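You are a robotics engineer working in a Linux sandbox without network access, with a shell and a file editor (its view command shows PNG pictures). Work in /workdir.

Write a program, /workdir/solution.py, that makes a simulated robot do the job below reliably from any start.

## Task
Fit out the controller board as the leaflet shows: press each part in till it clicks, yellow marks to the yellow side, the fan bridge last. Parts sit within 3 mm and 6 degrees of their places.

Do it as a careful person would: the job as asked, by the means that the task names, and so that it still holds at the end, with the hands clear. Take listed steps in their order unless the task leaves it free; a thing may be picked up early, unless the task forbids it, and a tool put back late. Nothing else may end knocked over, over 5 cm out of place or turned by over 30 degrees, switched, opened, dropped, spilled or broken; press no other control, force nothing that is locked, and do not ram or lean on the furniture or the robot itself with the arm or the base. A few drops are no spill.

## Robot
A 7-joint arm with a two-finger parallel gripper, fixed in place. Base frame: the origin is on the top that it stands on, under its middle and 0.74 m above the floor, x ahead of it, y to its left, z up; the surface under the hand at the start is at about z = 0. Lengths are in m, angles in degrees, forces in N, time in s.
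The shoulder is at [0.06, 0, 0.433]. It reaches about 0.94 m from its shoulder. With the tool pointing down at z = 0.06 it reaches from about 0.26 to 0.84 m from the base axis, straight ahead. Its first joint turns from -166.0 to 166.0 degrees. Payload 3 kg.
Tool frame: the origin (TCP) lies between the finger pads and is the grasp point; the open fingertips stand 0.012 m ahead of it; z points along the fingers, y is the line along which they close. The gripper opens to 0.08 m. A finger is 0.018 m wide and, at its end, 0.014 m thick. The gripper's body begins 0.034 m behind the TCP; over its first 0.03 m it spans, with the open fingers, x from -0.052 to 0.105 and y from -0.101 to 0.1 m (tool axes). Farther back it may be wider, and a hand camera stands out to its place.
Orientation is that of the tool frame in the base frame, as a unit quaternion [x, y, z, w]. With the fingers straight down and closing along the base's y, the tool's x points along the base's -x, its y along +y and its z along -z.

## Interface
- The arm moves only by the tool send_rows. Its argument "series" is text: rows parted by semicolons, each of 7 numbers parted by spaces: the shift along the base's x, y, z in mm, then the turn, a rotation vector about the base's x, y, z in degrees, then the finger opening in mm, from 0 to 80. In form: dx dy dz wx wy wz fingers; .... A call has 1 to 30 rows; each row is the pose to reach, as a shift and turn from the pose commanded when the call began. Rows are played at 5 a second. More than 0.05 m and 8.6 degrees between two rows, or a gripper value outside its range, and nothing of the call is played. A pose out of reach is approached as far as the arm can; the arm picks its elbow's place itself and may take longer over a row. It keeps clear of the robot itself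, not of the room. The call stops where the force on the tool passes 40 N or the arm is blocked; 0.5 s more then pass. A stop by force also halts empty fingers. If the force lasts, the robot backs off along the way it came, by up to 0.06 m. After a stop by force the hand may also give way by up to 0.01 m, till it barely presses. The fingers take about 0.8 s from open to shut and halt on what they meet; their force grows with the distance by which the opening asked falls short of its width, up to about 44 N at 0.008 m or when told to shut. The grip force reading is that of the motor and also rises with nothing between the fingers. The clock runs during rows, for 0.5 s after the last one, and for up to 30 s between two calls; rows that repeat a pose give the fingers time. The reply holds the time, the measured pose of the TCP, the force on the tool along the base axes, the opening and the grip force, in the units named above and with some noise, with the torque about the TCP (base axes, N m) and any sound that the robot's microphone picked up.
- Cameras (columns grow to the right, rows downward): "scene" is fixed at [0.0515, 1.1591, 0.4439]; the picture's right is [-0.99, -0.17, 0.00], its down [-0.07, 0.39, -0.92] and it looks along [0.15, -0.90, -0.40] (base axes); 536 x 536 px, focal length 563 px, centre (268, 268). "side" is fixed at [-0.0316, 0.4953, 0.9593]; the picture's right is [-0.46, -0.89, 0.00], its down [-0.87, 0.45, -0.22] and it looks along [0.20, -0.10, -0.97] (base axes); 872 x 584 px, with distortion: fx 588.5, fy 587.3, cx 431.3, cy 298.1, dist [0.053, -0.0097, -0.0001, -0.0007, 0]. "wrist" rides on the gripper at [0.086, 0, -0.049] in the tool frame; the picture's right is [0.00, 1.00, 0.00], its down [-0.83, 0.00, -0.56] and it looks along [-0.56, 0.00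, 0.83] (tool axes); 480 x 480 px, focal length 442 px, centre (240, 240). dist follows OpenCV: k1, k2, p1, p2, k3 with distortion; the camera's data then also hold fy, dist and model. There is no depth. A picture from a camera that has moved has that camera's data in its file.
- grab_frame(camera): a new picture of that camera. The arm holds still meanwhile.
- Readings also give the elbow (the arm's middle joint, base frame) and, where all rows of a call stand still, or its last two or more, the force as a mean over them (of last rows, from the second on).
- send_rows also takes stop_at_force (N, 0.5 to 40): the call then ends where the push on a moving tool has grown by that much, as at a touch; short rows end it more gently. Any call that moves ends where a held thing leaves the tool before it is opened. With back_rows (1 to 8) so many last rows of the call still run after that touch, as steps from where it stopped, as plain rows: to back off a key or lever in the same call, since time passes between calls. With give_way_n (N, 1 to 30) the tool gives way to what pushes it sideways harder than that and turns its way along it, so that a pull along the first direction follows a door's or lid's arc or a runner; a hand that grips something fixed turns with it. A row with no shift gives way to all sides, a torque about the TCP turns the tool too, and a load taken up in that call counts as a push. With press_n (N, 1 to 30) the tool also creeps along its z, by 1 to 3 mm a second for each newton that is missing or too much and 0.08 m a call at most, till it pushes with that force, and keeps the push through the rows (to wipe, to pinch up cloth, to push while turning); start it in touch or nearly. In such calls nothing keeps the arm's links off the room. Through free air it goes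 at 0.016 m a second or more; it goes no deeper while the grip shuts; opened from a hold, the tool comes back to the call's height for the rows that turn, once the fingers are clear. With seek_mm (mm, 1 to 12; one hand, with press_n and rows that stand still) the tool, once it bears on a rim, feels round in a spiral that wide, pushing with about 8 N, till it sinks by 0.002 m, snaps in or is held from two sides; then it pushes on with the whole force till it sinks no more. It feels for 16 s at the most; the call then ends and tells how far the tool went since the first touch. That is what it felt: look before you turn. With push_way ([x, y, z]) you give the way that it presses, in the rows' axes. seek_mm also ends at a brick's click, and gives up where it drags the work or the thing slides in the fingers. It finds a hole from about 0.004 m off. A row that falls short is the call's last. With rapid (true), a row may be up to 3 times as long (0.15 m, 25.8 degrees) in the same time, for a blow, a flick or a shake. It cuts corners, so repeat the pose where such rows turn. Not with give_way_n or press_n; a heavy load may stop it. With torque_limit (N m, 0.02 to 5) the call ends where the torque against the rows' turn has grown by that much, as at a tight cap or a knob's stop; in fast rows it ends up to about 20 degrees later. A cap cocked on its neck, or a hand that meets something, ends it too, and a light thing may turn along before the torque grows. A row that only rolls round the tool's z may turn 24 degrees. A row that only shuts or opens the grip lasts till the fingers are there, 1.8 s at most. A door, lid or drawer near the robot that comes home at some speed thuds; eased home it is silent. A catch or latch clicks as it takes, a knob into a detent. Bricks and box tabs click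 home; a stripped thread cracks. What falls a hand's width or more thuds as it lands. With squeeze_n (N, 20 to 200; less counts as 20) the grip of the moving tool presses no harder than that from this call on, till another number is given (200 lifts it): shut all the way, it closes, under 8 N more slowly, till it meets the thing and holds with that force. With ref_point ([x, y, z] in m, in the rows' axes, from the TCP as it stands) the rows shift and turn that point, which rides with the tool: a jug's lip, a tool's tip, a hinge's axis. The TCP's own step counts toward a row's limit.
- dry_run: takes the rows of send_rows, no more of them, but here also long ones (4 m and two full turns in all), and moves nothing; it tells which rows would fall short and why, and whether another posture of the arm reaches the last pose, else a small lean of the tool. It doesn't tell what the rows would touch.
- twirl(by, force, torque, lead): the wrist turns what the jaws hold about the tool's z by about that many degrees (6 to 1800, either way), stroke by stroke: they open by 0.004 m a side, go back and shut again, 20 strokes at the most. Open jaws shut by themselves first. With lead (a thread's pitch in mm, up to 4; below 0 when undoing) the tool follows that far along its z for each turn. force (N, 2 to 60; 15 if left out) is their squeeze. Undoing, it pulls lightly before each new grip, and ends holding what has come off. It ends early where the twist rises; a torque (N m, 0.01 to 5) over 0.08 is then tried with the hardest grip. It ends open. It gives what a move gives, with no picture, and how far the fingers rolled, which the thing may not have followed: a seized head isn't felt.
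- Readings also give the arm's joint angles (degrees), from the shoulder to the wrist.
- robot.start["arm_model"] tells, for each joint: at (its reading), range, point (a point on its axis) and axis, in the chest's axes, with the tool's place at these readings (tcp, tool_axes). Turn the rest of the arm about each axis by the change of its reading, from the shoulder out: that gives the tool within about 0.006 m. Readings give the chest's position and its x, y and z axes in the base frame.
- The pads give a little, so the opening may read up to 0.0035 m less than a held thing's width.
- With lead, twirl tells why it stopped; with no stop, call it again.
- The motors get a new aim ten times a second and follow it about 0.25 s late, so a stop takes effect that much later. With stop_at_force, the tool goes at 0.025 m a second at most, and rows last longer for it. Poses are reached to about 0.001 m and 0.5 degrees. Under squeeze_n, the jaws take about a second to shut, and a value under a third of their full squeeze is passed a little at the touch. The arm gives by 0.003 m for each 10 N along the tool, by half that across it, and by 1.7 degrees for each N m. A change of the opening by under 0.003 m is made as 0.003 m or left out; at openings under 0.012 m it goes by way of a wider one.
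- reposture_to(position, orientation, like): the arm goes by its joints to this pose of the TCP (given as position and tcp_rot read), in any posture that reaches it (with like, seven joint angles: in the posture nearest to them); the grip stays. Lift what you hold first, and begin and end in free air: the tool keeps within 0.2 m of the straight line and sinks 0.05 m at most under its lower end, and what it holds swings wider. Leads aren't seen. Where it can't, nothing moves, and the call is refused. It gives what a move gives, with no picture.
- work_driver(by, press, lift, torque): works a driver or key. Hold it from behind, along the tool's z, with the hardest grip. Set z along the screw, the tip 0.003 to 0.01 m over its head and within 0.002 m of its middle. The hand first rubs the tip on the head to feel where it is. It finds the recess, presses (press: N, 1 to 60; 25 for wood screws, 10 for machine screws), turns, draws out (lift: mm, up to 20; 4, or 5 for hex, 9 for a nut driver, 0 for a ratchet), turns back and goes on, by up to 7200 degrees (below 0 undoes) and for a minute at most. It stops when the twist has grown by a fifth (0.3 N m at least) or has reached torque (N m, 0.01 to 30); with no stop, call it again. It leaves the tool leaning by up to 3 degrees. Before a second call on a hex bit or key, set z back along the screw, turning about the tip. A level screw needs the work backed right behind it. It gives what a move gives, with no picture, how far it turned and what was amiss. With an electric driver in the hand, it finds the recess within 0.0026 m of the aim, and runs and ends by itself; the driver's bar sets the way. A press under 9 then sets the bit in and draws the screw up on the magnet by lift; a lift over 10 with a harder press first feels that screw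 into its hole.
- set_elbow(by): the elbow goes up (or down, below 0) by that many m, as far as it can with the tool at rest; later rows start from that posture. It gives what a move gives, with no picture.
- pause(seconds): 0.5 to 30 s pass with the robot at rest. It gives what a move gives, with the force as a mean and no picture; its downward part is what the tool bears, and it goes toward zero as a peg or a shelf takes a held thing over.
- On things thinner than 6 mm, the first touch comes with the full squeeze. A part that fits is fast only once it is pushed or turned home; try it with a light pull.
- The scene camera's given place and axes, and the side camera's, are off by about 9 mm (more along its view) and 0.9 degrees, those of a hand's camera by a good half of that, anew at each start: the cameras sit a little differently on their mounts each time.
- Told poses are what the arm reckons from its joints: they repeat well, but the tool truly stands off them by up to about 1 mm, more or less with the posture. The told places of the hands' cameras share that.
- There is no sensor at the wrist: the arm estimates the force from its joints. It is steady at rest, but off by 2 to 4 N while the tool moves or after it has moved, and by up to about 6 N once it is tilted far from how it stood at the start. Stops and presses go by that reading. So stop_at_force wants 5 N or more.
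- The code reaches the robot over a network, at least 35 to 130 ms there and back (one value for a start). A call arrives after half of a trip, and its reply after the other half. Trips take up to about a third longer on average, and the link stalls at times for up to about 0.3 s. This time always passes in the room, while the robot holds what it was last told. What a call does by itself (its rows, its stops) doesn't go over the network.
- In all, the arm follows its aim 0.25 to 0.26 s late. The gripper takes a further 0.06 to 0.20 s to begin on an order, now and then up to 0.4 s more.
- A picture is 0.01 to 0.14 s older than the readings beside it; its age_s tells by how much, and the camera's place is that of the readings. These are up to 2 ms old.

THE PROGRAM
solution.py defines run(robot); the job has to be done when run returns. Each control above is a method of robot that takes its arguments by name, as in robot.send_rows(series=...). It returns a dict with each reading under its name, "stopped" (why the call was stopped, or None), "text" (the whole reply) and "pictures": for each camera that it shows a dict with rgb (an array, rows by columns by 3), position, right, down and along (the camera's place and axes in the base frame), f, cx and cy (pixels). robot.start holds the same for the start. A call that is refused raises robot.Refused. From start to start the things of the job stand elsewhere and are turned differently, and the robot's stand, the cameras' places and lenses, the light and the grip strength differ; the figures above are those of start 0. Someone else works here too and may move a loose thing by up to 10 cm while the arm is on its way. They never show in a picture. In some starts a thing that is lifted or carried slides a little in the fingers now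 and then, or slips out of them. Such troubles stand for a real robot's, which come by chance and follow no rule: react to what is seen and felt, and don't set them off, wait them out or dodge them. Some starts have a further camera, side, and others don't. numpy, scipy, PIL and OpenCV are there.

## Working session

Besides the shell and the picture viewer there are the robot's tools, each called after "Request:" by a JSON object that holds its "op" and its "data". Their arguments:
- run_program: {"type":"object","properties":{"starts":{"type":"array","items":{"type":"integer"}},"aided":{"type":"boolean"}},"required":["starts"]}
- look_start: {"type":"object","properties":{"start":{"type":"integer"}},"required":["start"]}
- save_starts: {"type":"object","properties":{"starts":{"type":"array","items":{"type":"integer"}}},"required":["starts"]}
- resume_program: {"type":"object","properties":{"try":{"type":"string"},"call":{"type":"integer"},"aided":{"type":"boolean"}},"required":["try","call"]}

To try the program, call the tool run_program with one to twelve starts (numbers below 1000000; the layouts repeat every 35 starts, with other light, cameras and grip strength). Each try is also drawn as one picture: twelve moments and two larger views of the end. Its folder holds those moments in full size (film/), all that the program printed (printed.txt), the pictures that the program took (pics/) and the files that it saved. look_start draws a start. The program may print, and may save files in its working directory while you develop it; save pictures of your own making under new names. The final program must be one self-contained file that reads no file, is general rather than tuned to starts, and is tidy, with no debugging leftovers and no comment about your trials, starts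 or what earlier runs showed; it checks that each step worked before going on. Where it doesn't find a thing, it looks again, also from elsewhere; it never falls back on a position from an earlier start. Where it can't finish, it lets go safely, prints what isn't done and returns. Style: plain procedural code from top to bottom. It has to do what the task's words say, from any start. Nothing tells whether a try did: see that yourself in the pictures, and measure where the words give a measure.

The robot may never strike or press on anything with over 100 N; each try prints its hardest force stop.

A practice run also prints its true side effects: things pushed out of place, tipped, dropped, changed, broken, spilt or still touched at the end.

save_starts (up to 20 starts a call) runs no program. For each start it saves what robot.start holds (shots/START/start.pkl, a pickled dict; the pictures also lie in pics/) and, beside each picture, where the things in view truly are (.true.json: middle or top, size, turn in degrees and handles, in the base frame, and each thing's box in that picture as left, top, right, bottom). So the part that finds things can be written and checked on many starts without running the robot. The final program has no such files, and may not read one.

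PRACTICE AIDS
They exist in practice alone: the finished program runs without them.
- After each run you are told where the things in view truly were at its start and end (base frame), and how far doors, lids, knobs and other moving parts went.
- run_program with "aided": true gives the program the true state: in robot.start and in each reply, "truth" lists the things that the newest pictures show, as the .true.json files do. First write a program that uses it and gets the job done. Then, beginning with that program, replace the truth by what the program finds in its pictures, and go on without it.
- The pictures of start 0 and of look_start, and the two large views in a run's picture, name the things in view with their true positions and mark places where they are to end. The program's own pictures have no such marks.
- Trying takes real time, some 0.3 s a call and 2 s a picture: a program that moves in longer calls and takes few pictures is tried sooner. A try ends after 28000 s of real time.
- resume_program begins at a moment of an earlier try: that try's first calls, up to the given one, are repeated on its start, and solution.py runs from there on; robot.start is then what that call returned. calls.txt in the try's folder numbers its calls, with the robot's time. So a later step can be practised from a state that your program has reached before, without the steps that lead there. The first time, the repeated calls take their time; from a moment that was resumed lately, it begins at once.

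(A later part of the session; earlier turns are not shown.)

```bash
cd /workdir; cat src/s3_arm.py src/s4_edges.py
```

```text
# --------------------------------------------------------------------------------------------------- arm and obstacles

world = Record()
CAMERA = pose(np.array([[0, 1, 0], [-0.8265, 0, -0.563], [-0.563, 0, 0.8265]]).T, (86, 0, -48.6))
HAND_BODY = solids([(-22, 22, -102, 102, -104, -34), (-32, 32, -102, 102, -104, -60), (-53, -20, -19, 19, -95, -46.3),
                    (70, 99.5, -18, 18, -70, -53), (20, 105, -18, 18, -110, -62), (-65, 65, -75, 75, -160, -104),
                    (-58, 58, -58, 58, -290, -160)])
STAND = solids([(-202, 145, -140, 220, 53, 102), (-100, 140, -65, 65, 100, 500), (-100, 115, -103, 103, 100, 500)])
TABLE = solids([(-2000, 2000, -2000, 2000, -100, 0)])


def fingers(opening):
    half = opening / 2
    return solids([(-9, 9, half, half + 15, -7, 12), (-9, 9, -half - 15, -half, -7, 12),
                   (-11, 11, half + 5, half + 26, -34, -7), (-11, 11, -half - 26, -half - 5, -34, -7)])


def hand(opening):
    return joined(fingers(opening), HAND_BODY)


def part_solids(part, frame=None):
    return solids(part.kind.body + part.kind.pins, part.pose if frame is None else frame)


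def obstacles(without=None):
    """Everything that the hand has to keep clear of, in the base frame."""
    parts = [part for part in world.parts if part is not without and (part.sure or part.merit > 20)]
    return joined(TABLE, STAND, *world.furniture, *map(part_solids, parts))


def tool_pose(heading, tilt):
    """The tool pointing down with its camera towards the heading, then tilted so that the camera rises."""
    return spin(z=heading) @ spin(180) @ spin(y=tilt)


def forward(joints):
    """Tool poses for rows of joint angles, with the joints' points and axes."""
    arm, frame, points, axes = world.arm, pose(position=np.zeros((len(joints), 3))), [], []
    for angles, point, axis in zip((joints - arm.at).T, arm.points, arm.axes):
        points.append(apply(frame, point))
        axes.append(frame[:, :3, :3] @ axis)
        rotation = turn(angles[:, None] * axis)
        frame = frame @ pose(rotation, point - rotation @ point)
    return frame @ arm.tool, np.stack(points, 1), np.stack(axes, 1)


def first_postures(targets):
    bearing = np.degrees(np.arctan2(targets[:, 1, 3], targets[:, 0, 3] - world.arm.points[0, 0]))
    heading = np.degrees(np.arctan2(targets[:, 1, 0] + targets[:, 0, 1], targets[:, 0, 0] - targets[:, 1, 1]))
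    joints = np.tile([0, 25, 0, 120, 0, 55, 0.0], (len(targets), 1))
    joints[:, 0], joints[:, 6] = bearing, (405 - heading + bearing) % 360 - 225
    return joints


def inverse(targets, near=None):
    """Joint angles for tool poses, with the elbow up as far as the joints allow, and whether each pose is reached."""
    joints = first_postures(targets) if near is None else near
    low, high = world.arm.range.T + [[3], [-3]]
    for step in range(36):
        frames, points, axes = forward(joints)
        error = np.c_[(targets - frames)[:, :3, 3] / 5, turn_vector(targets @ invert(frames))]
        error *= np.minimum(1, 25 / (length(error)[:, None] + 1e-9))
        slopes = np.concatenate([np.radians(np.cross(axes, frames[:, None, :3, 3] - points)) / 5, axes], 2)
        free = slopes * np.where((joints <= low) | (joints >= high), 0.02, 1)[..., None]
        relax = -0.3 * joints * (np.arange(7) == 2) * (step < 27)
        wanted = error - (relax[..., None] * slopes).sum(1)
        change = free @ np.linalg.solve(np.swapaxes(free, 1, 2) @ slopes + 0.002 * np.eye(6), wanted[..., None])
        joints = np.clip(joints + relax + change[..., 0], low, high)
    return joints, length(error) < 0.1


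def forearm_clearance(joints):
    _, points, _ = forward(joints)
    elbow, wrist = points[:, 3], points[:, 5]
    frames = pose(frame_along((elbow - wrist) / length(elbow - wrist)[:, None]), wrist)
    return clearance(frames, solids([(-65, 65, -65, 65, -65, 450)]), joined(TABLE, *world.furniture))


def reachable(targets):
    """Which tool poses the arm can take without its forearm meeting anything, and its joint angles there."""
    if not len(targets):
        return np.zeros(0, bool), np.zeros((0, 7))
    joints, reached = inverse(targets)
    return reached & (forearm_clearance(joints) > 5), joints


def tool_now():
    return pose(Rotation.from_quat(world.reply['tcp_rot']).as_matrix(), 1000 * np.array(world.reply['position']))


def opening_now():
    return 1000 * world.reply['gripper_width']


def joints_now():
    return np.array(world.reply['joint angles'])


def rows_text(start, poses, opening):
    rows = np.c_[(poses - start)[:, :3, 3], turn_vector(poses @ invert(start)), np.full(len(poses), opening)]
    return ';'.join(' '.join(f'{value:.3f}' for value in row) for row in rows)


def send(series, **options):
    """Plays rows and counts the clicks heard, less parts that pop out. False if the call was stopped or fell short."""
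    world.reply = world.robot.send_rows(series=series, **options)
    world.clicks += world.reply['text'].count('snap') - world.reply['text'].count('pop')
    trace_reply() #D
    return not world.reply['stopped'] and 'out of reach' not in world.reply['text']


def follow(poses, opening=None, **options):
    """Takes the tool through the poses. False if a call was stopped or fell short."""
    start, world.opening = tool_now(), world.opening if opening is None else opening
    while len(poses):
        count = min(30, np.argmax(np.r_[angle_between(poses, start) > 170, True]))
        if not send(rows_text(start, poses[:count], world.opening), **options):
            return False
        start, poses = poses[count - 1], poses[count:]
    return True


def straight(start, end, step=40.0):
    offset, rotation = (end - start)[:3, 3], turn_vector(end @ invert(start))
    count = max(1, int(np.ceil(max(length(offset) / step, length(rotation) / 7.5))))
    share = np.arange(1, count + 1)[:, None] / count
    return pose(turn(share * rotation) @ start[:3, :3], start[:3, 3] + share * offset)


def move(target, step=40.0, opening=None, **options):
    return follow(straight(tool_now(), target, step), opening, **options)


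def set_fingers(opening, **options):
    """Moves the fingers with the tool at rest and returns the opening that they come to."""
    follow(np.array([tool_now()] * 2), opening, **options)
    return opening_now()


def between(postures, step):
    """Postures on the straight ways through the given ones, with no joint turning more than a step at a time."""
    return np.concatenate([np.linspace(first, last, 2 + int((abs(last - first) / step).max()))[1:]
                           for first, last in zip(postures, postures[1:])])


def route(end, body):
    """The postures of a clear way to a pose: direct if possible, else raised or by way of a place over the board."""
    start, ends = tool_now(), np.array([joints_now(), inverse(end[None])[0][0]])
    blocks, best = obstacles(world.held), (-3, None)
    for rise, inward in ((0, 0), (30, 0), (60, 0), (80, 0.4), (130, 0.3), (150, 0.7), (220, 1)):
        stops = np.array([start, end])
        stops[:, :3, 3] += inward * (world.board - stops)[:, :3, 3] * [1, 1, 0] + [0, 0, rise]
        stops[:, 2, 3] = np.minimum(stops[:, 2, 3], max(start[2, 3], end[2, 3], 300))
        raised, reached = inverse(stops, ends)
        if not reached.all():
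            continue
        for used in ([1], [0], [0, 1]) if rise else [[]]:
            postures = np.vstack([ends[0], raised[used], ends[1]])
            joints = between(postures, 2)
            tools = forward(joints)[0]
            dip = min(start[2, 3], end[2, 3], 120) - tools[:, 2, 3].min()
            gap = min(clearance(tools, body, blocks).min(), forearm_clearance(joints).min(), 14 - dip)
            if gap > best[0] + 1:
                best = gap, postures
            if gap > 8:
                return postures
    return best[1]


def take_posture(joints, tool):
    """Goes to a tool pose by the joints or, where that is refused, by rows along the same way."""
    try:
        world.reply = world.robot.reposture_to(position=list(tool[:3, 3] / 1000), like=list(joints),
                                               orientation=list(Rotation.from_matrix(tool[:3, :3]).as_quat()))
    except world.robot.Refused:
        note('  refused', joints_now().round(), joints.round(), tool_now()[:3, 3].round(), tool[:3, 3].round()) #D
        way = [tool_now(), *forward(between([joints_now(), joints], 4))[0][:-1], tool, tool]
        return follow(np.concatenate([straight(first, last) for first, last in zip(way, way[1:])]))
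    trace_reply() #D
    if abs(joints_now() - joints)[:4].max() > 20: note('! posture', joints.round(), joints_now().round()) #D
    return not world.reply['stopped']


def travel(target, opening=None):
    """Goes through free air to the target. It goes by the joints, so that the elbow stays where it's planned."""
    body = hand(opening_now() if opening is None else opening)
    if world.held:
        body = joined(body, part_solids(world.held, world.held.in_hand))
    postures = route(target, body)
    if postures is None and move(shift(z=40) @ tool_now(), stop_at_force=15):
        note('! no route') #D
        postures = route(target, body)
    if postures is None:
        return False
    if opening is not None and abs(opening - opening_now()) > 1:
        set_fingers(opening)
    stops = between(postures, np.array([70] * 6 + [200]))
    return all(take_posture(joints, tool) for joints, tool in zip(stops, [*forward(stops)[0][:-1], target]))


def connect(robot):
    model, chest = robot.start['arm_model'], 1000 * np.array(robot.start['chest position'])
    axes = np.array(model['axis'])
    world.arm = Record(at=np.array(model['at']), range=np.array(model['range']), axes=axes / length(axes)[:, None],
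                       points=1000 * np.array(model['point']) + chest,
                       tool=pose(Rotation.from_matrix(np.array(model['tool_axes']).T).as_matrix(),
                                 1000 * np.array(model['tcp']) + chest))
    world.arm.range[0] = np.clip(world.arm.range[0], -120, 120)  # farther round, the elbow meets the camera's pole
    world.robot, world.reply, world.opening, world.clicks = robot, robot.start, 80, 0
    world.failures, world.laid = [], 0
    world.board, world.camera_error, world.furniture, world.parts, world.held = tool_now(), np.eye(4), [], [], None


# ------------------------------------------------------------------------------------------- fitting models to edges

def project(picture, points):
    return points[..., :2] / np.maximum(points[..., 2:], 1) * picture.focal + picture.centre


def camera_of(picture):
    return picture.told @ world.camera_error


def seen_from(picture, frame):
    return invert(camera_of(picture)) @ frame


def paint(image, picture, boxes, value):
    """Fills the outlines of boxes, given by their corners in the camera's frame."""
    for corners in boxes:
        ahead, behind = corners[corners[:, 2] > 10], corners[corners[:, 2] <= 10]
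        if len(ahead):
            share = (ahead[:, None, 2:] - 10) / (ahead[:, None, 2:] - behind[:, 2:])
            cut = (ahead[:, None] + share * (behind - ahead[:, None])).reshape(-1, 3)
            outline = cv2.convexHull(np.round(project(picture, np.vstack([ahead, cut])) * 4).astype(np.int32))
            cv2.fillConvexPoly(image, outline, value, shift=2)


def visible_edges(model, picture, frame):
    """The edge points that should show in the picture: their numbers, pixels and normals."""
    points = apply(frame, model.edges)
    pixels = project(picture, points)
    column, row = np.clip(pixels, 0, len(picture.hidden) - 1).astype(int).T
    free = (points[:, 2] > 30) & (picture.hidden[row, column] == 0)
    if picture.relief is not None:
        free &= apply(camera_of(picture), points)[:, 2] > picture.relief[row, column]
    index = np.nonzero(free)[0]
    points, pixels = points[index], pixels[index]
    tangents = project(picture, points + 0.1 * model.ways[index] @ frame[:3, :3].T) - pixels
    normals = tangents[:, ::-1] * [1, -1] / (length(tangents)[:, None] + 1e-9)
    sides = [np.c_[(pixels + side * normals - picture.centre) / picture.focal, np.ones(len(index))] @ frame[:3, :3]
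             for side in (-0.7, 0.7)]
    depths, boxes, faces = np.stack([cast(model, invert(frame)[:3, 3], rays) for rays in sides], 1)
    colours = np.where(boxes < 0, -1, model.colours[boxes.astype(int)])
    differ = (colours[0] != colours[1]) | (faces[0] != faces[1]) | (abs(depths[0] - depths[1]) > 2)
    shown = (boxes == model.owners[index]).any(0) & (abs(depths.min(0) - points[:, 2]) < 1.4) & differ
    return index[shown], pixels[shown], normals[shown]


def match_edges(model, picture, frame, reach):
    """Looks across each of the model's edges, about reach pixels far, for the edge in the picture."""
    index, pixels, normals = visible_edges(model, picture, frame)
    if not len(index):
        return Record(picture=picture, points=np.zeros((0, 3)), pixels=pixels, normals=normals, weights=np.zeros(0))
    steps = np.arange(-np.ceil(2.5 * reach) - 1.5, np.ceil(2.5 * reach) + 1.6, 0.5)
    samples = (pixels[:, None] + steps[:, None] * normals[:, None]).astype(np.float32)
    profile = cv2.remap(picture.image, samples, None, cv2.INTER_LINEAR, borderMode=cv2.BORDER_REPLICATE)
    slope = length(profile[:, 2:] - profile[:, :-2])
    strength = (slope / (slope + 0.06 * length(profile[:, 1:-1]) + 5))[:, 1:-1] ** 2
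    peaks = (slope[:, 1:-1] >= slope[:, 2:]) & (slope[:, 1:-1] > slope[:, :-2])
    merit = peaks * strength * np.exp(-0.5 * (steps[2:-2] / reach) ** 2)
    each, best = np.arange(len(index)), merit.argmax(1)
    before, top, after = (slope[each, best + i] for i in range(3))
    offsets = steps[best + 2] + np.clip(0.25 * (before - after) / np.minimum(before - 2 * top + after, -1e-6), -1, 1)
    return Record(picture=picture, points=model.edges[index], pixels=pixels + offsets[:, None] * normals,
                  normals=normals, weights=strength[each, best] * (merit.max(1) > 0.01))


def solve(matches, frames_of, values, spread, reach):
    """One robust least-squares step. frames_of(values) gives the model's pose in each camera, and the values are
    expected within spread of zero. Returns the values and a quality from 0 to about 0.5."""
    def misses(trial):
        return np.concatenate([((project(m.picture, apply(frame, m.points)) - m.pixels) * m.normals).sum(1)
                               for m, frame in zip(matches, frames_of(trial))])

    weights, miss = np.concatenate([m.weights for m in matches]), misses(values)
    slopes = np.stack([(misses(values + 1e-3 * unit) - miss) / 1e-3 for unit in np.eye(len(values))], 1)
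    prior, step = np.asarray(spread, float) ** -2, np.zeros(len(values))
    for _ in range(4):
        trust = weights / (1 + ((miss + slopes @ step) / (0.6 * reach)) ** 2) ** 2 / reach
        step = -np.linalg.solve(slopes.T @ (trust[:, None] * slopes) + np.diag(prior),
                                slopes.T @ (trust * miss) + prior * values)
    return values + step, (weights * np.exp(-((miss + slopes @ step) / 1.0) ** 2)).sum() / (len(weights) + 10)


def fit_edges(model, pictures, frame, spread, reaches, pivot=np.eye(4)):
    """Moves a model about a pivot, by about spread in the pivot's axes, till its edges lie on those in the pictures."""
    seen, back = [seen_from(picture, frame @ pivot) for picture in pictures], invert(pivot)

    def frames_of(trial):
        return np.array(seen) @ (nudge(trial) @ back)

    values, quality = np.zeros(6), 0
    for reach in reaches:
        matches = [match_edges(model, picture, at, reach) for picture, at in zip(pictures, frames_of(values))]
        values, quality = solve(matches, frames_of, values, spread, reach)
    return frame @ pivot @ nudge(values) @ back, quality


def edge_field(picture):
    """How strongly, and which way, the colour changes at each pixel. Times edge_weights, it tells how well an edge fits."""
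    across, down = (cv2.Sobel(picture.image, cv2.CV_32F, *order, scale=0.125) for order in ((1, 0), (0, 1)))
    field = np.dstack([(across * across).sum(2), (across * down).sum(2), (down * down).sum(2)])
    field /= (field[..., 0] + field[..., 2] + (0.06 * length(picture.image) + 5) ** 2)[..., None]
    return cv2.GaussianBlur(field, (0, 0), 1.2) * (picture.hidden == 0)[..., None]


def edge_weights(normals):
    x, y = normals.T
    return np.c_[x * x - y * y, 4 * x * y, y * y - x * x]


def slide_onto_edges(model, picture, frame, radius):
    """Slides a model across the picture, by up to radius pixels, to where its edges agree best with those seen."""
    field = np.pad(edge_field(picture), ((radius, radius), (radius, radius), (0, 0)))
    seen, size = seen_from(picture, frame), 2 * radius + 1
    _, pixels, normals = visible_edges(model, picture, seen)
    merit = np.zeros((size, size))
    for (column, row), weights in zip(np.round(pixels).astype(int), edge_weights(normals)):
        merit += field[row:row + size, column:column + size] @ weights
    row, column = np.degrees((np.array(np.unravel_index(merit.argmax(), merit.shape)) - radius) / picture.focal)
    return camera_of(picture) @ spin(-row, column) @ seen
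```

```bash
cd /workdir; cat src/s5_pictures.py src/s6_colours.py
```

```text
# ------------------------------------------------------------------------------------- taking pictures, finding the board

BOARD = make_model(board_boxes(), 2.5)


def plain_picture(shot):
    axes = Rotation.from_matrix(np.array([shot['right'], shot['down'], shot['along']]).T).as_matrix()
    return Record(told=pose(axes, 1000 * np.array(shot['position'])), focal=shot['f'],
                  centre=np.array([shot['cx'], shot['cy']]) - 0.5, hidden=np.zeros(shot['rgb'].shape[:2], np.uint8),
                  image=cv2.GaussianBlur(shot['rgb'].astype(np.float32), (0, 0), 0.7), evidence=None, relief=None)


def read_picture(shot):
    """A picture of the hand's camera, with the tool's pose, and with the fingers and the border marked as hidden."""
    picture = plain_picture(shot)
    picture.tool = pose(picture.told[:3, :3] @ CAMERA[:3, :3].T, tool_now()[:3, 3])
    picture.told = picture.tool @ CAMERA
    paint(picture.hidden, picture, apply(seen_from(picture, picture.tool), box_corners(fingers(opening_now()))), 1)
    picture.hidden = cv2.dilate(picture.hidden, np.ones((9, 9)), borderValue=1)
    return picture


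def take_picture():
    return read_picture(world.robot.grab_frame(camera='wrist')['pictures']['wrist'])


def look_at(point, distances, taken=(), apart=30, tilts=(34, 17, 0, 50), headings=np.arange(0, 360, 20), slant=1.0):
    """A picture of a point from a pose that is quickly reached, looks down steeply (as far as slant asks for that) and
    looks in another direction than the pictures already taken. None if there is no such pose."""
    distance, tilt, heading = grid(distances, tilts, headings)
    poses = pose(position=point) @ tool_pose(heading, tilt) @ pose(CAMERA[:3, :3]) @ shift(z=-distance) @ invert(CAMERA)
    sight = (poses @ CAMERA)[:, :3, 2]
    cost = 3 * slant * abs(tilt - tilts[0]) + 2 * abs(distance - distances[0])
    for picture in taken:
        cost = cost + 12 * np.maximum(0, apart - np.degrees(np.arccos(np.clip(sight @ picture.told[:3, 2], -1, 1))))
    clear = clearance(poses, hand(80), obstacles(), 12) >= 12
    poses, cost = poses[clear], cost[clear]
    able, joints = reachable(poses)
    cost = cost + abs(joints - joints_now()).max(1, initial=0) + 2 * np.maximum(0, abs(joints[:, 2]) - 15)
    for index in np.nonzero(able)[0][np.argsort(cost[able])][:9:2]:
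        if travel(poses[index], 80):
            return take_picture()
    return None


def on_level(picture, pixels, height):
    """Where the rays through these pixels meet a level plane."""
    camera = camera_of(picture)
    rays = np.c_[(pixels - picture.centre) / picture.focal, np.ones(len(pixels))] @ camera[:3, :3].T
    return camera[:3, 3] + rays * (height - camera[2, 3]) / np.minimum(rays[:, 2:], -0.05)


def green_patches(picture):
    """Large green patches as they would lie at the controller's height: middle, heading and sizes, largest first."""
    red, green, blue = np.moveaxis(cv2.blur(picture.image, (3, 3)) + 8, 2, 0)
    mask = ((green > 1.2 * red) & (green > 1.03 * blue)).astype(np.uint8)
    outlines = cv2.findContours(cv2.morphologyEx(mask, cv2.MORPH_CLOSE, np.ones((5, 5))), cv2.RETR_EXTERNAL,
                                cv2.CHAIN_APPROX_SIMPLE)[0]
    patches = []
    for outline in sorted(outlines, key=cv2.contourArea, reverse=True)[:4]:
        middle, size, heading = cv2.minAreaRect(on_level(picture, outline[:, 0], PCB_TOP)[:, :2].astype(np.float32))
        if min(size) > 30 and 250 < length(middle) < 900:
            patches.append(Record(middle=np.r_[middle, 0], heading=heading + 90 * (size[1] > size[0]),
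                                  misfit=abs(max(size) - 204) + abs(min(size) - 126)))
    return sorted(patches, key=lambda patch: patch.misfit)


def board_in(picture, guess, radius=24):
    """The board's pose as this one picture shows it, and the quality of the fit."""
    guess = slide_onto_edges(BOARD, picture, guess, radius)
    return fit_edges(BOARD, [picture], guess, [6, 6, 6, 1, 1, 1.5], [4, 3, 2, 1.5, 1])


def find_board():
    """Looks down from high up, first where the scene camera shows green and then ever farther to both sides, till the
    controller is recognised. Gives that picture."""
    scene = plain_picture(world.robot.grab_frame(camera='scene')['pictures']['scene'])
    bearings = np.degrees(np.arctan2(*tool_now()[1::-1, 3])) + np.array([0, 35, -35, 70, -70])
    radius, bearing = grid((480, 620), bearings[abs(bearings) < 110])
    move(shift(z=max(0, 340 - tool_now()[2, 3])) @ tool_now())
    for point in [patch.middle for patch in green_patches(scene)[:1]] + list((spin(z=bearing) @ shift(radius))[:, :3, 3]):
        picture = look_at(point, (480,), tilts=(34, 25), slant=5)
        for _ in range(3):
            patches = green_patches(picture) if picture else []
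            if not patches:
                break
            if patches[0].misfit < 25:
                fits = [board_in(picture, pose(turn([0, 0, patches[0].heading + way]), patches[0].middle), 10)
                        for way in (0, 180)]
                frame, quality = max(fits, key=lambda fit: fit[1])
                if quality > 0.25:
                    world.board = frame
                    return picture
            if length((patches[0].middle - picture.told[:3, 3])[:2]) < 30:
                break
            picture = look_at(patches[0].middle, (480,), tilts=(34, 25), slant=5)
    return None


def calibrate(picture, matches):
    """Adds a picture of the board to those matched so far, and finds from them all how the camera really sits on the
    hand and where the board lies."""
    frame, quality = board_in(picture, world.board)
    if quality < 0.2:
        return
    matches.append(match_edges(BOARD, picture, seen_from(picture, frame), 1))
    level = pose(turn([0, 0, turn_vector(world.board)[2]]), world.board[:3, 3] * [1, 1, 0])
    values = np.r_[world.camera_error[:3, 3], turn_vector(world.camera_error), np.zeros(6)]
    for reach in (40, 20, 8, 3, 1.5, 1):
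        values, _ = solve(matches, lambda v: [invert(m.picture.told @ nudge(v)) @ level @ nudge(v[6:]) for m in matches],
                          values, [6, 6, 6, 0.6, 0.6, 0.6, 20, 20, 0.3, 0.05, 0.05, 3], reach)
    world.camera_error, world.board = nudge(values), level @ nudge(values[6:])


def board_solids():
    limits = [item.limits for item in board_boxes() if item.colour not in ('black', 'yellow', 'label')]
    return solids(limits, world.board)


def overview(aside=0):
    """Overlapping pictures of the kit and the table round it, from its nearer end on."""
    points = apply(world.board, [(x + aside, 20 - 2 * aside, 0) for x in (-330, -200, -70, 60, 190, 300)])
    if length(points[-1] - tool_now()[:3, 3]) < length(points[0] - tool_now()[:3, 3]):
        points = points[::-1]
    headings = turn_vector(world.board)[2] + np.array([0, 90, 180, 270, 20, 70, 110, 160, 200, 250, 290, 340])
    pictures = [look_at(point, (400, 360, 320), tilts=(34, 22, 46, 10), headings=headings, slant=3) for point in points]
    return [picture for picture in pictures if picture]


def learn_scene():
    """Finds the board and calibrates the camera on it. Gives the pictures of the overview, or None."""
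    matches, picture = [], find_board()
    if not picture:
        return None
    calibrate(picture, matches)
    unseen_room = solids([(620, 2000, 50, 2000, 0, 2000)], world.board)
    world.furniture = [board_solids(), leaflet_solids(world.board @ shift(y=150), 320), unseen_room]
    pictures, close = overview(), []
    for _ in range(3):
        picture = look_at(apply(world.board, (0, 0, PCB_TOP)), (210,), close, 55, tilts=(0,))
        close += [picture] if picture else []
    for picture in pictures + close:
        calibrate(picture, matches)
    world.furniture[0] = board_solids()
    return pictures if len(matches) > 3 else None


def leaflet_solids(foot, half_width):
    return solids([(-half_width, half_width, 0, 200, 0, 285)], foot @ spin(-19))


# ------------------------------------------------------------------------------------------------ evidence of colours

EDGE = COLOUR_NAMES.index('paper') + 1
VIVID = slice(COLOUR_NAMES.index('yellow'))
GREYS = slice(COLOUR_NAMES.index('white'), EDGE)
STAND_AND_SHADOW = joined(STAND, solids([(-208, 151, -146, 226, 0, 60)]))


def expected_colours(picture):
    """The colour that each pixel would have without the loose parts."""
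    labels = np.full(picture.hidden.shape, COLOUR_NAMES.index('table'), np.uint8)
    for corners, colour in zip(apply(seen_from(picture, world.board), BOARD.corners), BOARD.colours):
        paint(labels, picture, [corners], int(colour))
    return labels


def is_ground(labels):
    return (labels == COLOUR_NAMES.index('kit')) | (labels == COLOUR_NAMES.index('table'))


def learn_white(pictures):
    kit = [picture.image[(expected_colours(picture) == COLOUR_NAMES.index('kit')) & (picture.hidden == 0)]
           for picture in pictures]
    world.white = np.median(np.vstack(kit), 0).astype(np.float32)


def colour_likelihoods(picture, labels):
    """The log likelihood of each colour at each pixel, with soft shadows evened out."""
    logs = np.log(picture.image / world.white + 0.06)
    red, blue, light = logs[..., 0] - logs[..., 1], logs[..., 2] - logs[..., 1], logs.mean(2)
    ground = is_ground(labels) & (picture.hidden == 0) & (abs(red + 0.04) < 0.11) & (abs(blue - 0.07) < 0.14)
    shade = np.zeros_like(light)
    for tolerance in (0.8, 0.4, 0.25):
        weights = (ground & (abs(light - shade) < tolerance)).astype(np.float32)
        total, count = (cv2.blur(cv2.blur(values, (99, 99)), (99, 99)) for values in (weights * light, weights))
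        shade = (total + 0.01 * total.sum() / (count.sum() + 1)) / (count + 0.01)
    maps = []
    for red_0, blue_0, red_1, blue_1, scatter, mean, spread in COLOURS.values():
        way_red, way_blue = red_1 - red_0, blue_1 - blue_0
        span = (way_red ** 2 + way_blue ** 2) ** 0.5
        share = np.clip(((red - red_0) * way_red + (blue - blue_0) * way_blue) / span ** 2, 0, 1)
        miss = ((red - red_0 - share * way_red) ** 2 + (blue - blue_0 - share * way_blue) ** 2) / scatter ** 2
        miss += ((light - shade - mean) / spread) ** 2
        maps.append(-4 * np.log1p(miss / 6) - float(np.log(scatter * (2.5 * scatter + span) * spread)))
    return np.array(maps)


def evidence_of(picture):
    """For each colour of the parts, how much better than the empty scene it explains each pixel (-50 to 50). One more
    layer tells of edges that the empty scene doesn't have."""
    if picture.evidence is None:
        paint(picture.hidden, picture, apply(invert(camera_of(picture)), box_corners(STAND_AND_SHADOW)), 1)
        labels = expected_colours(picture)
        maps = colour_likelihoods(picture, labels)
        empty, near = maps.max(0) - 2.5, np.ones((5, 5))
        for colour in np.unique(labels):
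            empty = np.where(cv2.dilate((labels == colour).astype(np.uint8), near), np.maximum(empty, maps[colour]), empty)
        evidence = np.clip(20 * (maps[:EDGE] - empty), -50, 50)
        evidence[VIVID] = [cv2.erode(layer, np.ones((3, 3))) for layer in evidence[VIVID]]
        plain = is_ground(labels) & (cv2.dilate(labels, near) == cv2.erode(labels, near))
        evidence[GREYS] = np.where(plain, evidence[GREYS], np.minimum(evidence[GREYS], 0))
        slope = sum(cv2.Sobel(picture.image, cv2.CV_32F, *order, scale=0.125) ** 2 for order in ((1, 0), (0, 1))).sum(2)
        slope = cv2.GaussianBlur(slope / (slope + (0.025 * length(picture.image) + 2) ** 2), (0, 0), 0.8)
        picture.evidence = (np.concatenate([evidence, [(70 * slope - 20) * np.where(plain, 1, 0.3)]])
                            * (picture.hidden == 0)).astype(np.int8)
    return picture.evidence


def layer_at(picture, layer, points):
    """The values of a picture's layer at points of the base frame; zero where they are out of view."""
    pixels = project(picture, apply(invert(camera_of(picture)), points))
    column, row = np.moveaxis(np.clip(pixels + 0.5, 0, len(layer) - 1).astype(int), -1, 0)
    return layer[row, column] * (picture.hidden[row, column] == 0)


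def find_leaflet(pictures):
    """The middle of the leaflet's foot: paper shows just above that line, and none before or beside it."""
    along = np.arange(-200, 201, 20)
    points = [(x, y, max(0, 2.9 * y), np.sign(y)) for x in along for y in (-14, -4, 1.5, 3)]
    points = np.array(points + [(side * x, y, 2.9 * y, -1) for side in (-1, 1) for x in (220, 240, 270) for y in (1, 6)])
    paper = [np.clip(evidence_of(picture)[COLOUR_NAMES.index('paper')], -15, 30) for picture in pictures]
    foot = world.board @ shift(y=195)
    for size in (1, 0.25):
        x, y, heading = grid(np.arange(-200, 201, 40) * size, np.arange(-75, 76, 5) * size, np.arange(-18, 19, 2) * size)
        feet = foot @ shift(x, y) @ spin(z=heading)
        values = sum(layer_at(picture, layer, apply(feet, points[:, :3])) @ points[:, 3]
                     for picture, layer in zip(pictures, paper))
        foot = feet[(values - 0.3 * abs(x) * size).argmax()]
    return foot if values.max() > 600 else None


def cloth_solids(pictures):
    """Low boxes wherever the pictures agree on something large and blue."""
    x, y = grid(np.arange(-640, 641, 20), np.arange(-300, 301, 20))
    votes, points = np.zeros(len(x)), apply(world.board, np.c_[x, y, np.full(len(x), 15)])
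    for picture in pictures:
        blue = (evidence_of(picture)[COLOUR_NAMES.index('blue')] > 10).astype(np.uint8)
        votes += layer_at(picture, 3.0 * cv2.morphologyEx(blue, cv2.MORPH_OPEN, np.ones((30, 30))) - 2, points)
    return solids([(u - 10, u + 10, v - 10, v + 10, 0, 32) for u, v in zip(x[votes > 0], y[votes > 0])], world.board)
```

```bash
cd /workdir; cat src/s7_search.py
```

```text
# ------------------------------------------------------------------------------------------------- finding the parts

SIGHTS = sphere_points(260)
RANDOM = np.random.default_rng(0)


def skin(kind, sight):
    """Samples of the faces and edges that show from one direction: point, evidence layer and weight of each."""
    model, faces, edges = kind.model, 110, 70
    eye = pose(frame_along(-sight), kind.middle + 12 * kind.radius * sight)
    corners = apply(invert(eye), kind.corners)
    low, high = corners[:, :2].min(0) * 1.08, corners[:, :2].max(0) * 1.08
    spots = low + (high - low) * (np.arange(6 * faces)[:, None] * [0.754878, 0.56984] % 1)
    rays = np.c_[spots / (12 * kind.radius), np.ones(len(spots))] @ eye[:3, :3].T
    depths, boxes, _ = cast(model, eye[:3, 3], rays)
    hits = np.resize(np.nonzero(boxes >= 0)[0], faces)
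    area = np.prod(high - low) * (boxes >= 0).mean()
    canvas = Record(focal=36 * kind.radius, centre=400, relief=None, hidden=np.zeros((800, 800), np.uint8))
    shown = visible_edges(model, canvas, invert(eye))[0]
    picks = shown[np.linspace(0, len(shown) - 1, edges).astype(int)]
    return np.r_[np.c_[eye[:3, 3] + depths[hits, None] * rays[hits], model.colours[boxes[hits]], [area / faces] * faces],
                 np.c_[model.edges[picks], [EDGE] * edges, [0.3 * area / edges] * edges]]


def prepare_kinds():
    for name, kind in KINDS.items():
        kind.name, kind.model = name, make_model(kind.boxes, 2.5 if name == 'fan bridge' else 1.2)
        kind.corners = box_corners(solids(kind.body + kind.pins)).reshape(-1, 3)
        kind.middle = (kind.corners.min(0) + kind.corners.max(0)) / 2
        kind.radius = float(length(kind.corners - kind.middle).max())
        kind.skins = np.array([skin(kind, sight) for sight in SIGHTS], np.float32)
        kind.rests = np.array([np.eye(4), spin(180)] + [spin(y=-tilt) @ spin(z=way) for tilt, way in kind.lying])
        kind.turns = np.concatenate([all_round(kind.rests, 6), all_round(invert(pose(frame_along(sphere_points(110)))), 20)])
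        kind.grips = None


def all_round(frames, step):
    return (spin(z=np.arange(0, 360, step))[:, None] @ frames).reshape(-1, 4, 4)


def blot_out(view, part):
    frames, halves = part_solids(part)
    paint(view.relief, view, apply(invert(camera_of(view)), box_corners((frames, halves + 1))), 999)


def among(picture, parts, boxes=slice(None)):
    """The picture with a relief: at each pixel, the height below which these parts or the board's boxes hide things."""
    evidence_of(picture)
    view = Record(**{**vars(picture), 'relief': np.full(picture.hidden.shape, -3, np.float32)})
    for corners, low, high in zip(apply(seen_from(picture, world.board), BOARD.corners[boxes]), BOARD.low, BOARD.high):
        paint(view.relief, view, [corners], (low[2] + high[2]) / 2 - 2)
        paint(view.relief, view, [corners[1::2]], high[2] - 1)
    for part in parts:
        blot_out(view, part)
    return view


def skins_seen(kind, seen):
    return kind.skins[((invert(seen)[:, :3, 3] - kind.middle) @ SIGHTS.T).argmax(1)]


def merits(kind, poses, pictures):
    """How well the pictures bear out each pose: the mean over the pictures of evidence times area."""
    total = np.zeros(len(poses))
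    for picture in pictures:
        seen = seen_from(picture, poses).astype(np.float32)
        samples, evidence, camera = skins_seen(kind, seen), evidence_of(picture), camera_of(picture).astype(np.float32)
        points = samples[..., :3] @ np.swapaxes(seen[:, :3, :3], 1, 2) + seen[:, None, :3, 3]
        column, row = np.clip(project(picture, points) + 0.5, 0, evidence.shape[1] - 1).astype(np.int32).T
        shown = (points @ camera[2, :3] + camera[2, 3]).T > picture.relief[row, column]
        total += (evidence[samples[..., 3].T.astype(np.int32), row, column] * samples[..., 4].T * shown).sum(0)
    return total / 50 / len(pictures)


def support_heights(point):
    """The least and the greatest height at which a thing near this point can rest."""
    x, y, _ = apply(invert(world.board), point)
    near = ((BOARD.low[:, :2] - 14 < (x, y)) & (BOARD.high[:, :2] + 14 > (x, y))).all(1)
    floor = PCB_TOP if abs(x) < 95 and abs(y) < 58 else KIT_TOP * (abs(x) < 280 and abs(y - 10) < 90)
    return floor, BOARD.high[near, 2].max(initial=0)


def guesses_at(kind, spot):
    """Poses of a part, turned every way and resting on something, that put its colour on a spot of a picture."""
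    camera, (floor, ceiling) = camera_of(spot.picture), support_heights(spot.point)
    turns = pose(position=spot.point) @ kind.turns
    samples = skins_seen(kind, seen_from(spot.picture, turns))
    weights = np.isin(samples[..., 3], spot.layers) * samples[..., 4]
    if kind.radius > 50 and spot.area < 2600:
        weights = weights * (samples[..., 0] > 0)
    shows = weights.sum(1) > 0.3 * min(spot.area, weights.sum(1).max())
    turns = kind.turns[shows]
    anchors = (samples[shows, :, :3] * weights[shows, :, None]).sum(1) / weights[shows].sum(1)[:, None]
    turns = turns @ pose(position=-anchors)
    bottom, ray = apply(turns, kind.corners)[..., 2].min(1, initial=0), spot.point - camera[:3, 3]
    levels = sorted({floor, max(floor, min(ceiling, KIT_TOP)), ceiling if ceiling > HOLDER_TOP else floor})
    return np.concatenate([pose(position=camera[:3, 3] + ray * (level - bottom - camera[2, 3])[:, None] / ray[2]) @ turns
                           for level in levels])


def distinct(kind, poses, values, count, apart):
    """The best poses whose corners lie that far from each other's."""
    corners, chosen, values = apply(poses, kind.corners[:8]), [], values.copy()
    while len(chosen) < count and values.max() > -np.inf:
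        chosen.append(values.argmax())
        values[length(corners - corners[chosen[-1]]).mean(1) < apart] = -np.inf
    return poses[chosen]


def unrest(kind, poses):
    """The angle between each pose and the nearest in which such a part can rest."""
    return np.degrees(np.arccos(np.minimum(1, (poses[..., 2, :3] @ kind.rests[:, 2, :3].T).max(-1))))


def search(kind, guesses, pictures, count, leaning):
    """Improves the best guesses by ever smaller random steps, which change their lean only if that is asked for. Gives
    the poses and their merits, best first."""
    floor, ceiling = support_heights(apply(guesses[0], kind.middle))
    scale = np.repeat([0.7, 65 / kind.radius], 3) * [1, 1, 1, leaning, leaning, 1]

    def judged(poses):
        bottom = apply(poses, kind.corners)[..., 2].min(1)
        astray = np.maximum(0, abs(bottom - np.clip(bottom, floor - 1, ceiling)) - 2)
        return merits(kind, poses, pictures) - 0.2 * kind.radius * astray ** 2

    guesses = guesses[np.argsort(-judged(guesses))[:400]]
    guesses = (pose(position=2 * np.r_[[(0, 0, 0)], CORNERS])[:, None] @ guesses).reshape(-1, 4, 4)
    poses = distinct(kind, guesses, judged(guesses), 4 * count, 0.4 * kind.radius)
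    for size in (2, 1.6, 1.3, 1, 0.8, 0.6, 0.45, 0.3):
        steps = RANDOM.normal(size=(len(poses), 50, 6)) * size * scale
        steps[:, 0] = 0
        centres = pose(position=apply(poses, kind.middle))
        trials = centres[:, None] @ nudge(steps) @ (invert(centres) @ poses)[:, None]
        values = judged(trials.reshape(-1, 4, 4)).reshape(len(poses), -1)
        poses = distinct(kind, trials[np.arange(len(poses)), values.argmax(1)], values.max(1),
                         count * (2 if size > 1 else 1), 0.3 * kind.radius)
    return poses, judged(poses)


def showing(pictures, point, margin):
    """The pictures in which a point shows with some room round it."""
    chosen = []
    for picture in pictures:
        at = apply(invert(camera_of(picture)), point)
        column, row = np.clip(project(picture, at + margin * CORNERS), 0, len(picture.hidden) - 1).astype(int).T
        chosen += [picture] if at[2] > 50 and not picture.hidden[row, column].any() else []
    return chosen


def spots_in(picture, colours):
    """Patches of the given colours in a picture: where they lie and how large they are."""
    layers = [COLOUR_NAMES.index(colour) for colour in colours]
    mask = ((evidence_of(picture)[layers].max(0) > 22) & (picture.relief < 999)).astype(np.uint8)
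    mask = cv2.morphologyEx(cv2.morphologyEx(mask, cv2.MORPH_OPEN, np.ones((2, 2))), cv2.MORPH_CLOSE, np.ones((4, 4)))
    _, _, stats, middles = cv2.connectedComponentsWithStats(mask)
    low, high = on_level(picture, middles[1:], 18), on_level(picture, middles[1:], 38)
    points = np.where((abs(apply(invert(world.board), high)[:, :2]) < (108, 70)).all(1, keepdims=True), high, low)
    areas = stats[1:, 4] * (apply(invert(camera_of(picture)), points)[:, 2] / picture.focal) ** 2
    return [Record(picture=picture, point=point, area=area, layers=layers) for point, area in zip(points, areas)]


def likely_spots(pictures, kind, colours):
    """One spot for each place where the colours could belong to such a part, the largest first."""
    least, most = (500, 9000) if kind.radius > 50 else (8, 800)
    spots = [spot for picture in pictures for spot in spots_in(picture, colours) if least < spot.area < most]
    chosen = []
    for spot in sorted(spots, key=lambda spot: -spot.area):
        if all(length(spot.point - other.point) > 0.9 * kind.radius for other in chosen):
            chosen.append(spot)
    return chosen


def middle_of(part):
    return apply(part.pose, part.kind.middle)


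def new_part(kind, poses, merit, views):
    """A part at the first of these poses. It is sure once it has been seen closely."""
    return Record(kind=kind, pose=poses[0], others=poses, merit=merit, score=merit, views=views, sure=False,
                  seated=False)


def candidates(kind, pictures, colours, allowed):
    """The best poses of such a part, resting or leaning, at each allowed spot of the colours."""
    found = []
    for spot in [spot for spot in likely_spots(pictures, kind, colours) if allowed(spot.point)][:10]:
        views, guesses = showing(pictures, spot.point, 6)[:4] or [spot.picture], guesses_at(kind, spot)
        resting = guesses[unrest(kind, guesses) < 1]
        if len(resting):
            poses, values = joined(search(kind, resting, views, 3, False), search(kind, guesses, views, 2, True))
            found.append(new_part(kind, poses[np.argsort(-values)], values.max(), views))
    return found


def relay_in_holder(pictures, allowed):
    """The relay has its holder's colour, so there it's known by its edges alone."""
    kind, frame = KINDS['relay'], world.board @ shift(*[place[1:] for place in HOLDERS if place[0] == 'relay'][0], HOLDER_TOP)
    views = showing(pictures, frame[:3, 3], 12)
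    if not views or not allowed(frame[:3, 3]):
        return []
    frame, quality = fit_edges(kind.model, views, frame, [0.7, 0.7, 0.3, 1, 1, 1], [2, 1.5, 1])
    note('  holder q %.2f' % quality) #D
    return [new_part(kind, frame[None], 600 * quality, views)] if quality > 0.17 else []


def on_table(point):
    """Whether a point lies where parts may lie: near the kit and before the leaflet."""
    x, y, _ = apply(invert(world.board), point)
    along, behind, _ = apply(invert(world.leaflet), point)
    return abs(x) < 540 and -300 < y < 300 and (behind < 5 or abs(along) > 240)


def overlap(part, blocks):
    """How deep the part's body reaches into these boxes."""
    body = solids(part.kind.body)
    return -min(clearance(part.pose[None], (body[0][i:i + 1], body[1][i:i + 1]), blocks, 0)[0] for i in range(len(body[0])))


def identify(pictures, names, known, allowed, expected=None):
    """The parts of the named kinds that show beside the known ones. Those with a strong colour come first; what is left
    of yellow, gold and grey may then be a radio, a relay or a driver on its head. With an expected part, the pictures
    are close ones of it."""
    vivid = [(name, [KINDS[name].sign]) for name in KINDS if KINDS[name].sign in COLOUR_NAMES[VIVID]]
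    faint = [(name, ['yellow', 'gold']) for name in ('radio', 'relay', 'blue driver', 'red driver')]
    parts, views = [], [among(picture, known) for picture in pictures]
    for searches in (vivid, faint + [('relay', ['slate'])], []):
        found = [part for name, colours in searches if name in names
                 for part in candidates(KINDS[name], views, colours, allowed)]
        if not searches and 'relay' in names:
            found = relay_in_holder(views, allowed)
        if expected and searches is vivid and expected.kind.sign in COLOUR_NAMES[VIVID]:
            poses, values = search(expected.kind, expected.pose[None], views, 2, True)
            found.append(new_part(expected.kind, poses, values[0], views))
            found[-1].others = np.concatenate([poses, expected.pose[None]])
        found = [part for part in found if part.merit > 10]
        for part in found if expected else []:
            sharpen(part)
            part.score += 30 * (part.kind is expected.kind)
            twins = [KINDS[name] for name in sorted(names) if KINDS[name].body == part.kind.body]
            part.kind = max(twins, key=lambda kind: merits(kind, part.pose[None], part.views)[0], default=part.kind)
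        for part in sorted(found, key=lambda part: -part.score):
            blocks = joined(world.furniture[0], *map(part_solids, known + parts))
            if not searches or merits(part.kind, part.pose[None], part.views)[0] > max(10, part.merit / 2) and (
                    part.merit > 80 or overlap(part, blocks) < 4):
                parts.append(part)
                for view in views:
                    blot_out(view, part)
    return parts


def settle(part):
    """Where a part is about in one of its resting poses, on the table, on the kit or in a holder, makes that exact."""
    kind, middle = part.kind, middle_of(part)
    up = kind.rests[(kind.rests[:, 2, :3] @ part.pose[2, :3]).argmax(), 2, :3]
    swing_by = np.degrees(np.cross(part.pose[:3, :3] @ up, [0, 0, 1]))
    rested = pose(turn(swing_by), middle) @ pose(position=-middle) @ part.pose
    bottom, upright = apply(rested, kind.corners)[:, 2].min(), up[2] > 0.99
    holders = apply(world.board, [(x, y, HOLDER_TOP) for _, x, y in HOLDERS] + [(-185, 94, HOLDER_TOP)])
    held = upright and length(holders - rested[:3, 3]).min() < 5
    gap = rested[2, 3] - HOLDER_TOP if held else bottom - KIT_TOP * (bottom > KIT_TOP / 2)
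    if length(swing_by) < 7 and (abs(gap) < 3 or upright):
        part.pose = shift(z=-gap * (abs(gap) < 3)) @ rested


def sharpen(part):
    """Fits the best poses of a part to the edges in close pictures and keeps the one that agrees best."""
    kind, views, reach = part.kind, part.views, [6, 4] * (part.kind.radius > 50) + [3, 2, 1.5, 1]

    def fitted(frames):
        fits = [fit_edges(kind.model, views, frame, [2, 2, 2, *[1 if unrest(kind, frame) < 1 else 6] * 2, 6], reach,
                          invert(frame) @ pose(position=apply(frame, kind.middle))) for frame in frames]
        poses, qualities = map(np.array, zip(*fits))
        values = merits(kind, poses, views)
        return poses, qualities, values, values + kind.radius * (30 * qualities + 1.5 * (unrest(kind, poses) < 4))

    first = fitted(part.others)
    poses, qualities, values, scores = joined(first, fitted(first[0][[first[3].argmax()]] @ spin(z=180)))
    best = scores.argmax()
    part.pose, part.merit, part.score = poses[best], values[best], scores[best]
    part.sure = len(views) > 1 and qualities[best] > (0.12 if part.merit > 90 else 0.19)
    part.says = 'merit', values[best].round(), qualities[best].round(2) #D
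    settle(part)


def others_than(part):
    return [other for other in world.parts if other is not part]


def wanted_kinds():
    """The kinds to look for: those of the steps still to do, but not the bridge while its place is known."""
    steps = STEPS[sum(part.seated for part in world.parts):]
    return {step[0] for step in steps} - {part.kind.name for part in world.parts if part.sure and part.kind.radius > 50}


def survey(pictures):
    """Finds the loose parts roughly. Those that have been seen closely are kept if they still show in their places."""
    for part in [part for part in world.parts if not part.seated]:
        views = [among(picture, []) for picture in showing(pictures, middle_of(part), 6)]
        if views and (not part.sure or merits(part.kind, part.pose[None], views)[0] < 20):
            world.parts.remove(part)
    for part in identify(pictures, wanted_kinds(), world.parts, on_table):
        part.views = None
        world.parts.append(part)
        note('  rough', part.kind.name, where(part.pose), round(part.merit)) #D


def look_from_sides(point, count, distances, apart, taken=()):
    pictures = []
    for _ in range(count):
        picture = look_at(point, distances, [*taken, *pictures], apart, (34, 20, 48, 6, -8, 60))
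        pictures += [picture] if picture else []
    return pictures


def recognise(pictures, part):
    """Finds a part and its neighbours anew in close pictures, and gives those found."""
    point, reach = middle_of(part), 110 if part.kind.radius > 50 else 55
    world.parts = [other for other in others_than(part) if other.seated or other.kind.radius > 50
                   or length(middle_of(other) - point) > 40 or len(showing(pictures, middle_of(other), 8)) < 2]
    known = [middle_of(other) for other in world.parts]

    def allowed(at):
        return length((at - point)[:2]) < reach and on_table(at) and all(length(at - other) > 12 for other in known)

    found = identify(pictures, wanted_kinds(), world.parts, allowed, part) if pictures else []
    for new in found:
        note('  seen', new.kind.name, where(new.pose), *new.says, '' if new.sure else 'UNSURE') #D
        keep(new.views, new, 'seen') #D
        new.views = None if new.sure else [Record(told=picture.told) for picture in pictures]
        if new.sure or new.merit > 60:
            world.parts.append(new)
    return [new for new in found if new in world.parts]


def inspect(part):
    """Looks closely at a part from two sides. True if such a part is there."""
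    distances = (270, 240, 300) if part.kind.radius > 50 else (150, 180, 220)
    pictures = look_from_sides(middle_of(part), 2, distances, 35, part.views or ())
    return any(new.kind is part.kind for new in recognise(pictures, part))


def find_again(part):
    """Looks for a part that may have moved: closely where it was, and if it isn't there, round about."""
    if not inspect(part):
        note('! look around') #D
        survey(look_from_sides(middle_of(part), 3, (330, 290, 370), 25))


def find(name):
    """A loose part of this kind that has been seen closely. If none is known, looks at whatever might be one, then
    over the whole table again."""
    for attempt in range(4):
        if attempt > 1:
            note('! overview') #D
            survey(overview(40 * (attempt - 2)))
        for part in sorted(world.parts, key=lambda part: (part.kind.name != name, -part.merit)) + [None]:
            ready = [other for other in world.parts if other.kind.name == name and other.sure and not other.seated]
            if ready:
                return min(ready, key=lambda other: tilt_of(other.pose))
            if part in world.parts and not part.sure and (part.kind.name == name or attempt and part.merit > 40):
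                find_again(part) if part.kind.name == name and part.merit > 100 else inspect(part)
    return None


def track(part, view, turned, shifts, pivot, spread):
    """Finds a part near its expected pose in one picture, trying each of the turned poses with each of the shifts and
    then fitting edges about the pivot. Gives the pose and the quality of the fit."""
    kind, field, trials, values = part.kind, edge_field(view), [], []

    def worth(poses, edges):
        moved = length(apply(poses, kind.middle) - middle_of(part)) / 1.2
        angle = np.minimum(angle_between(poses, part.pose), 10) * kind.radius / 70
        return merits(kind, poses, [view]) + kind.radius * (30 * edges - 0.7 * np.log1p(moved ** 2 + angle ** 2))

    for frame in turned:
        trials.append(pose(position=shifts) @ frame)
        index, _, normals = visible_edges(kind.model, view, seen_from(view, frame))
        pixels = project(view, apply(seen_from(view, trials[-1]), kind.model.edges[index]))
        column, row = np.clip(pixels + 0.5, 0, len(field) - 1).astype(int).transpose(2, 0, 1)
        values.append(worth(trials[-1], (field[row, column] * edge_weights(normals)).sum((1, 2)) / (len(index) + 10)))
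    guesses = [part.pose, *distinct(kind, np.concatenate(trials), np.concatenate(values), 4, 1.5)]
    fits = [fit_edges(kind.model, [view], guess, spread, [2, 1.5, 1], invert(guess) @ pivot) for guess in guesses]
    poses, qualities = map(np.array, zip(*fits))
    best = worth(poses, qualities).argmax()
    TRACKED[:] = worth(poses, qualities).round(), qualities.round(2) #D
    return poses[best], qualities[best]
```

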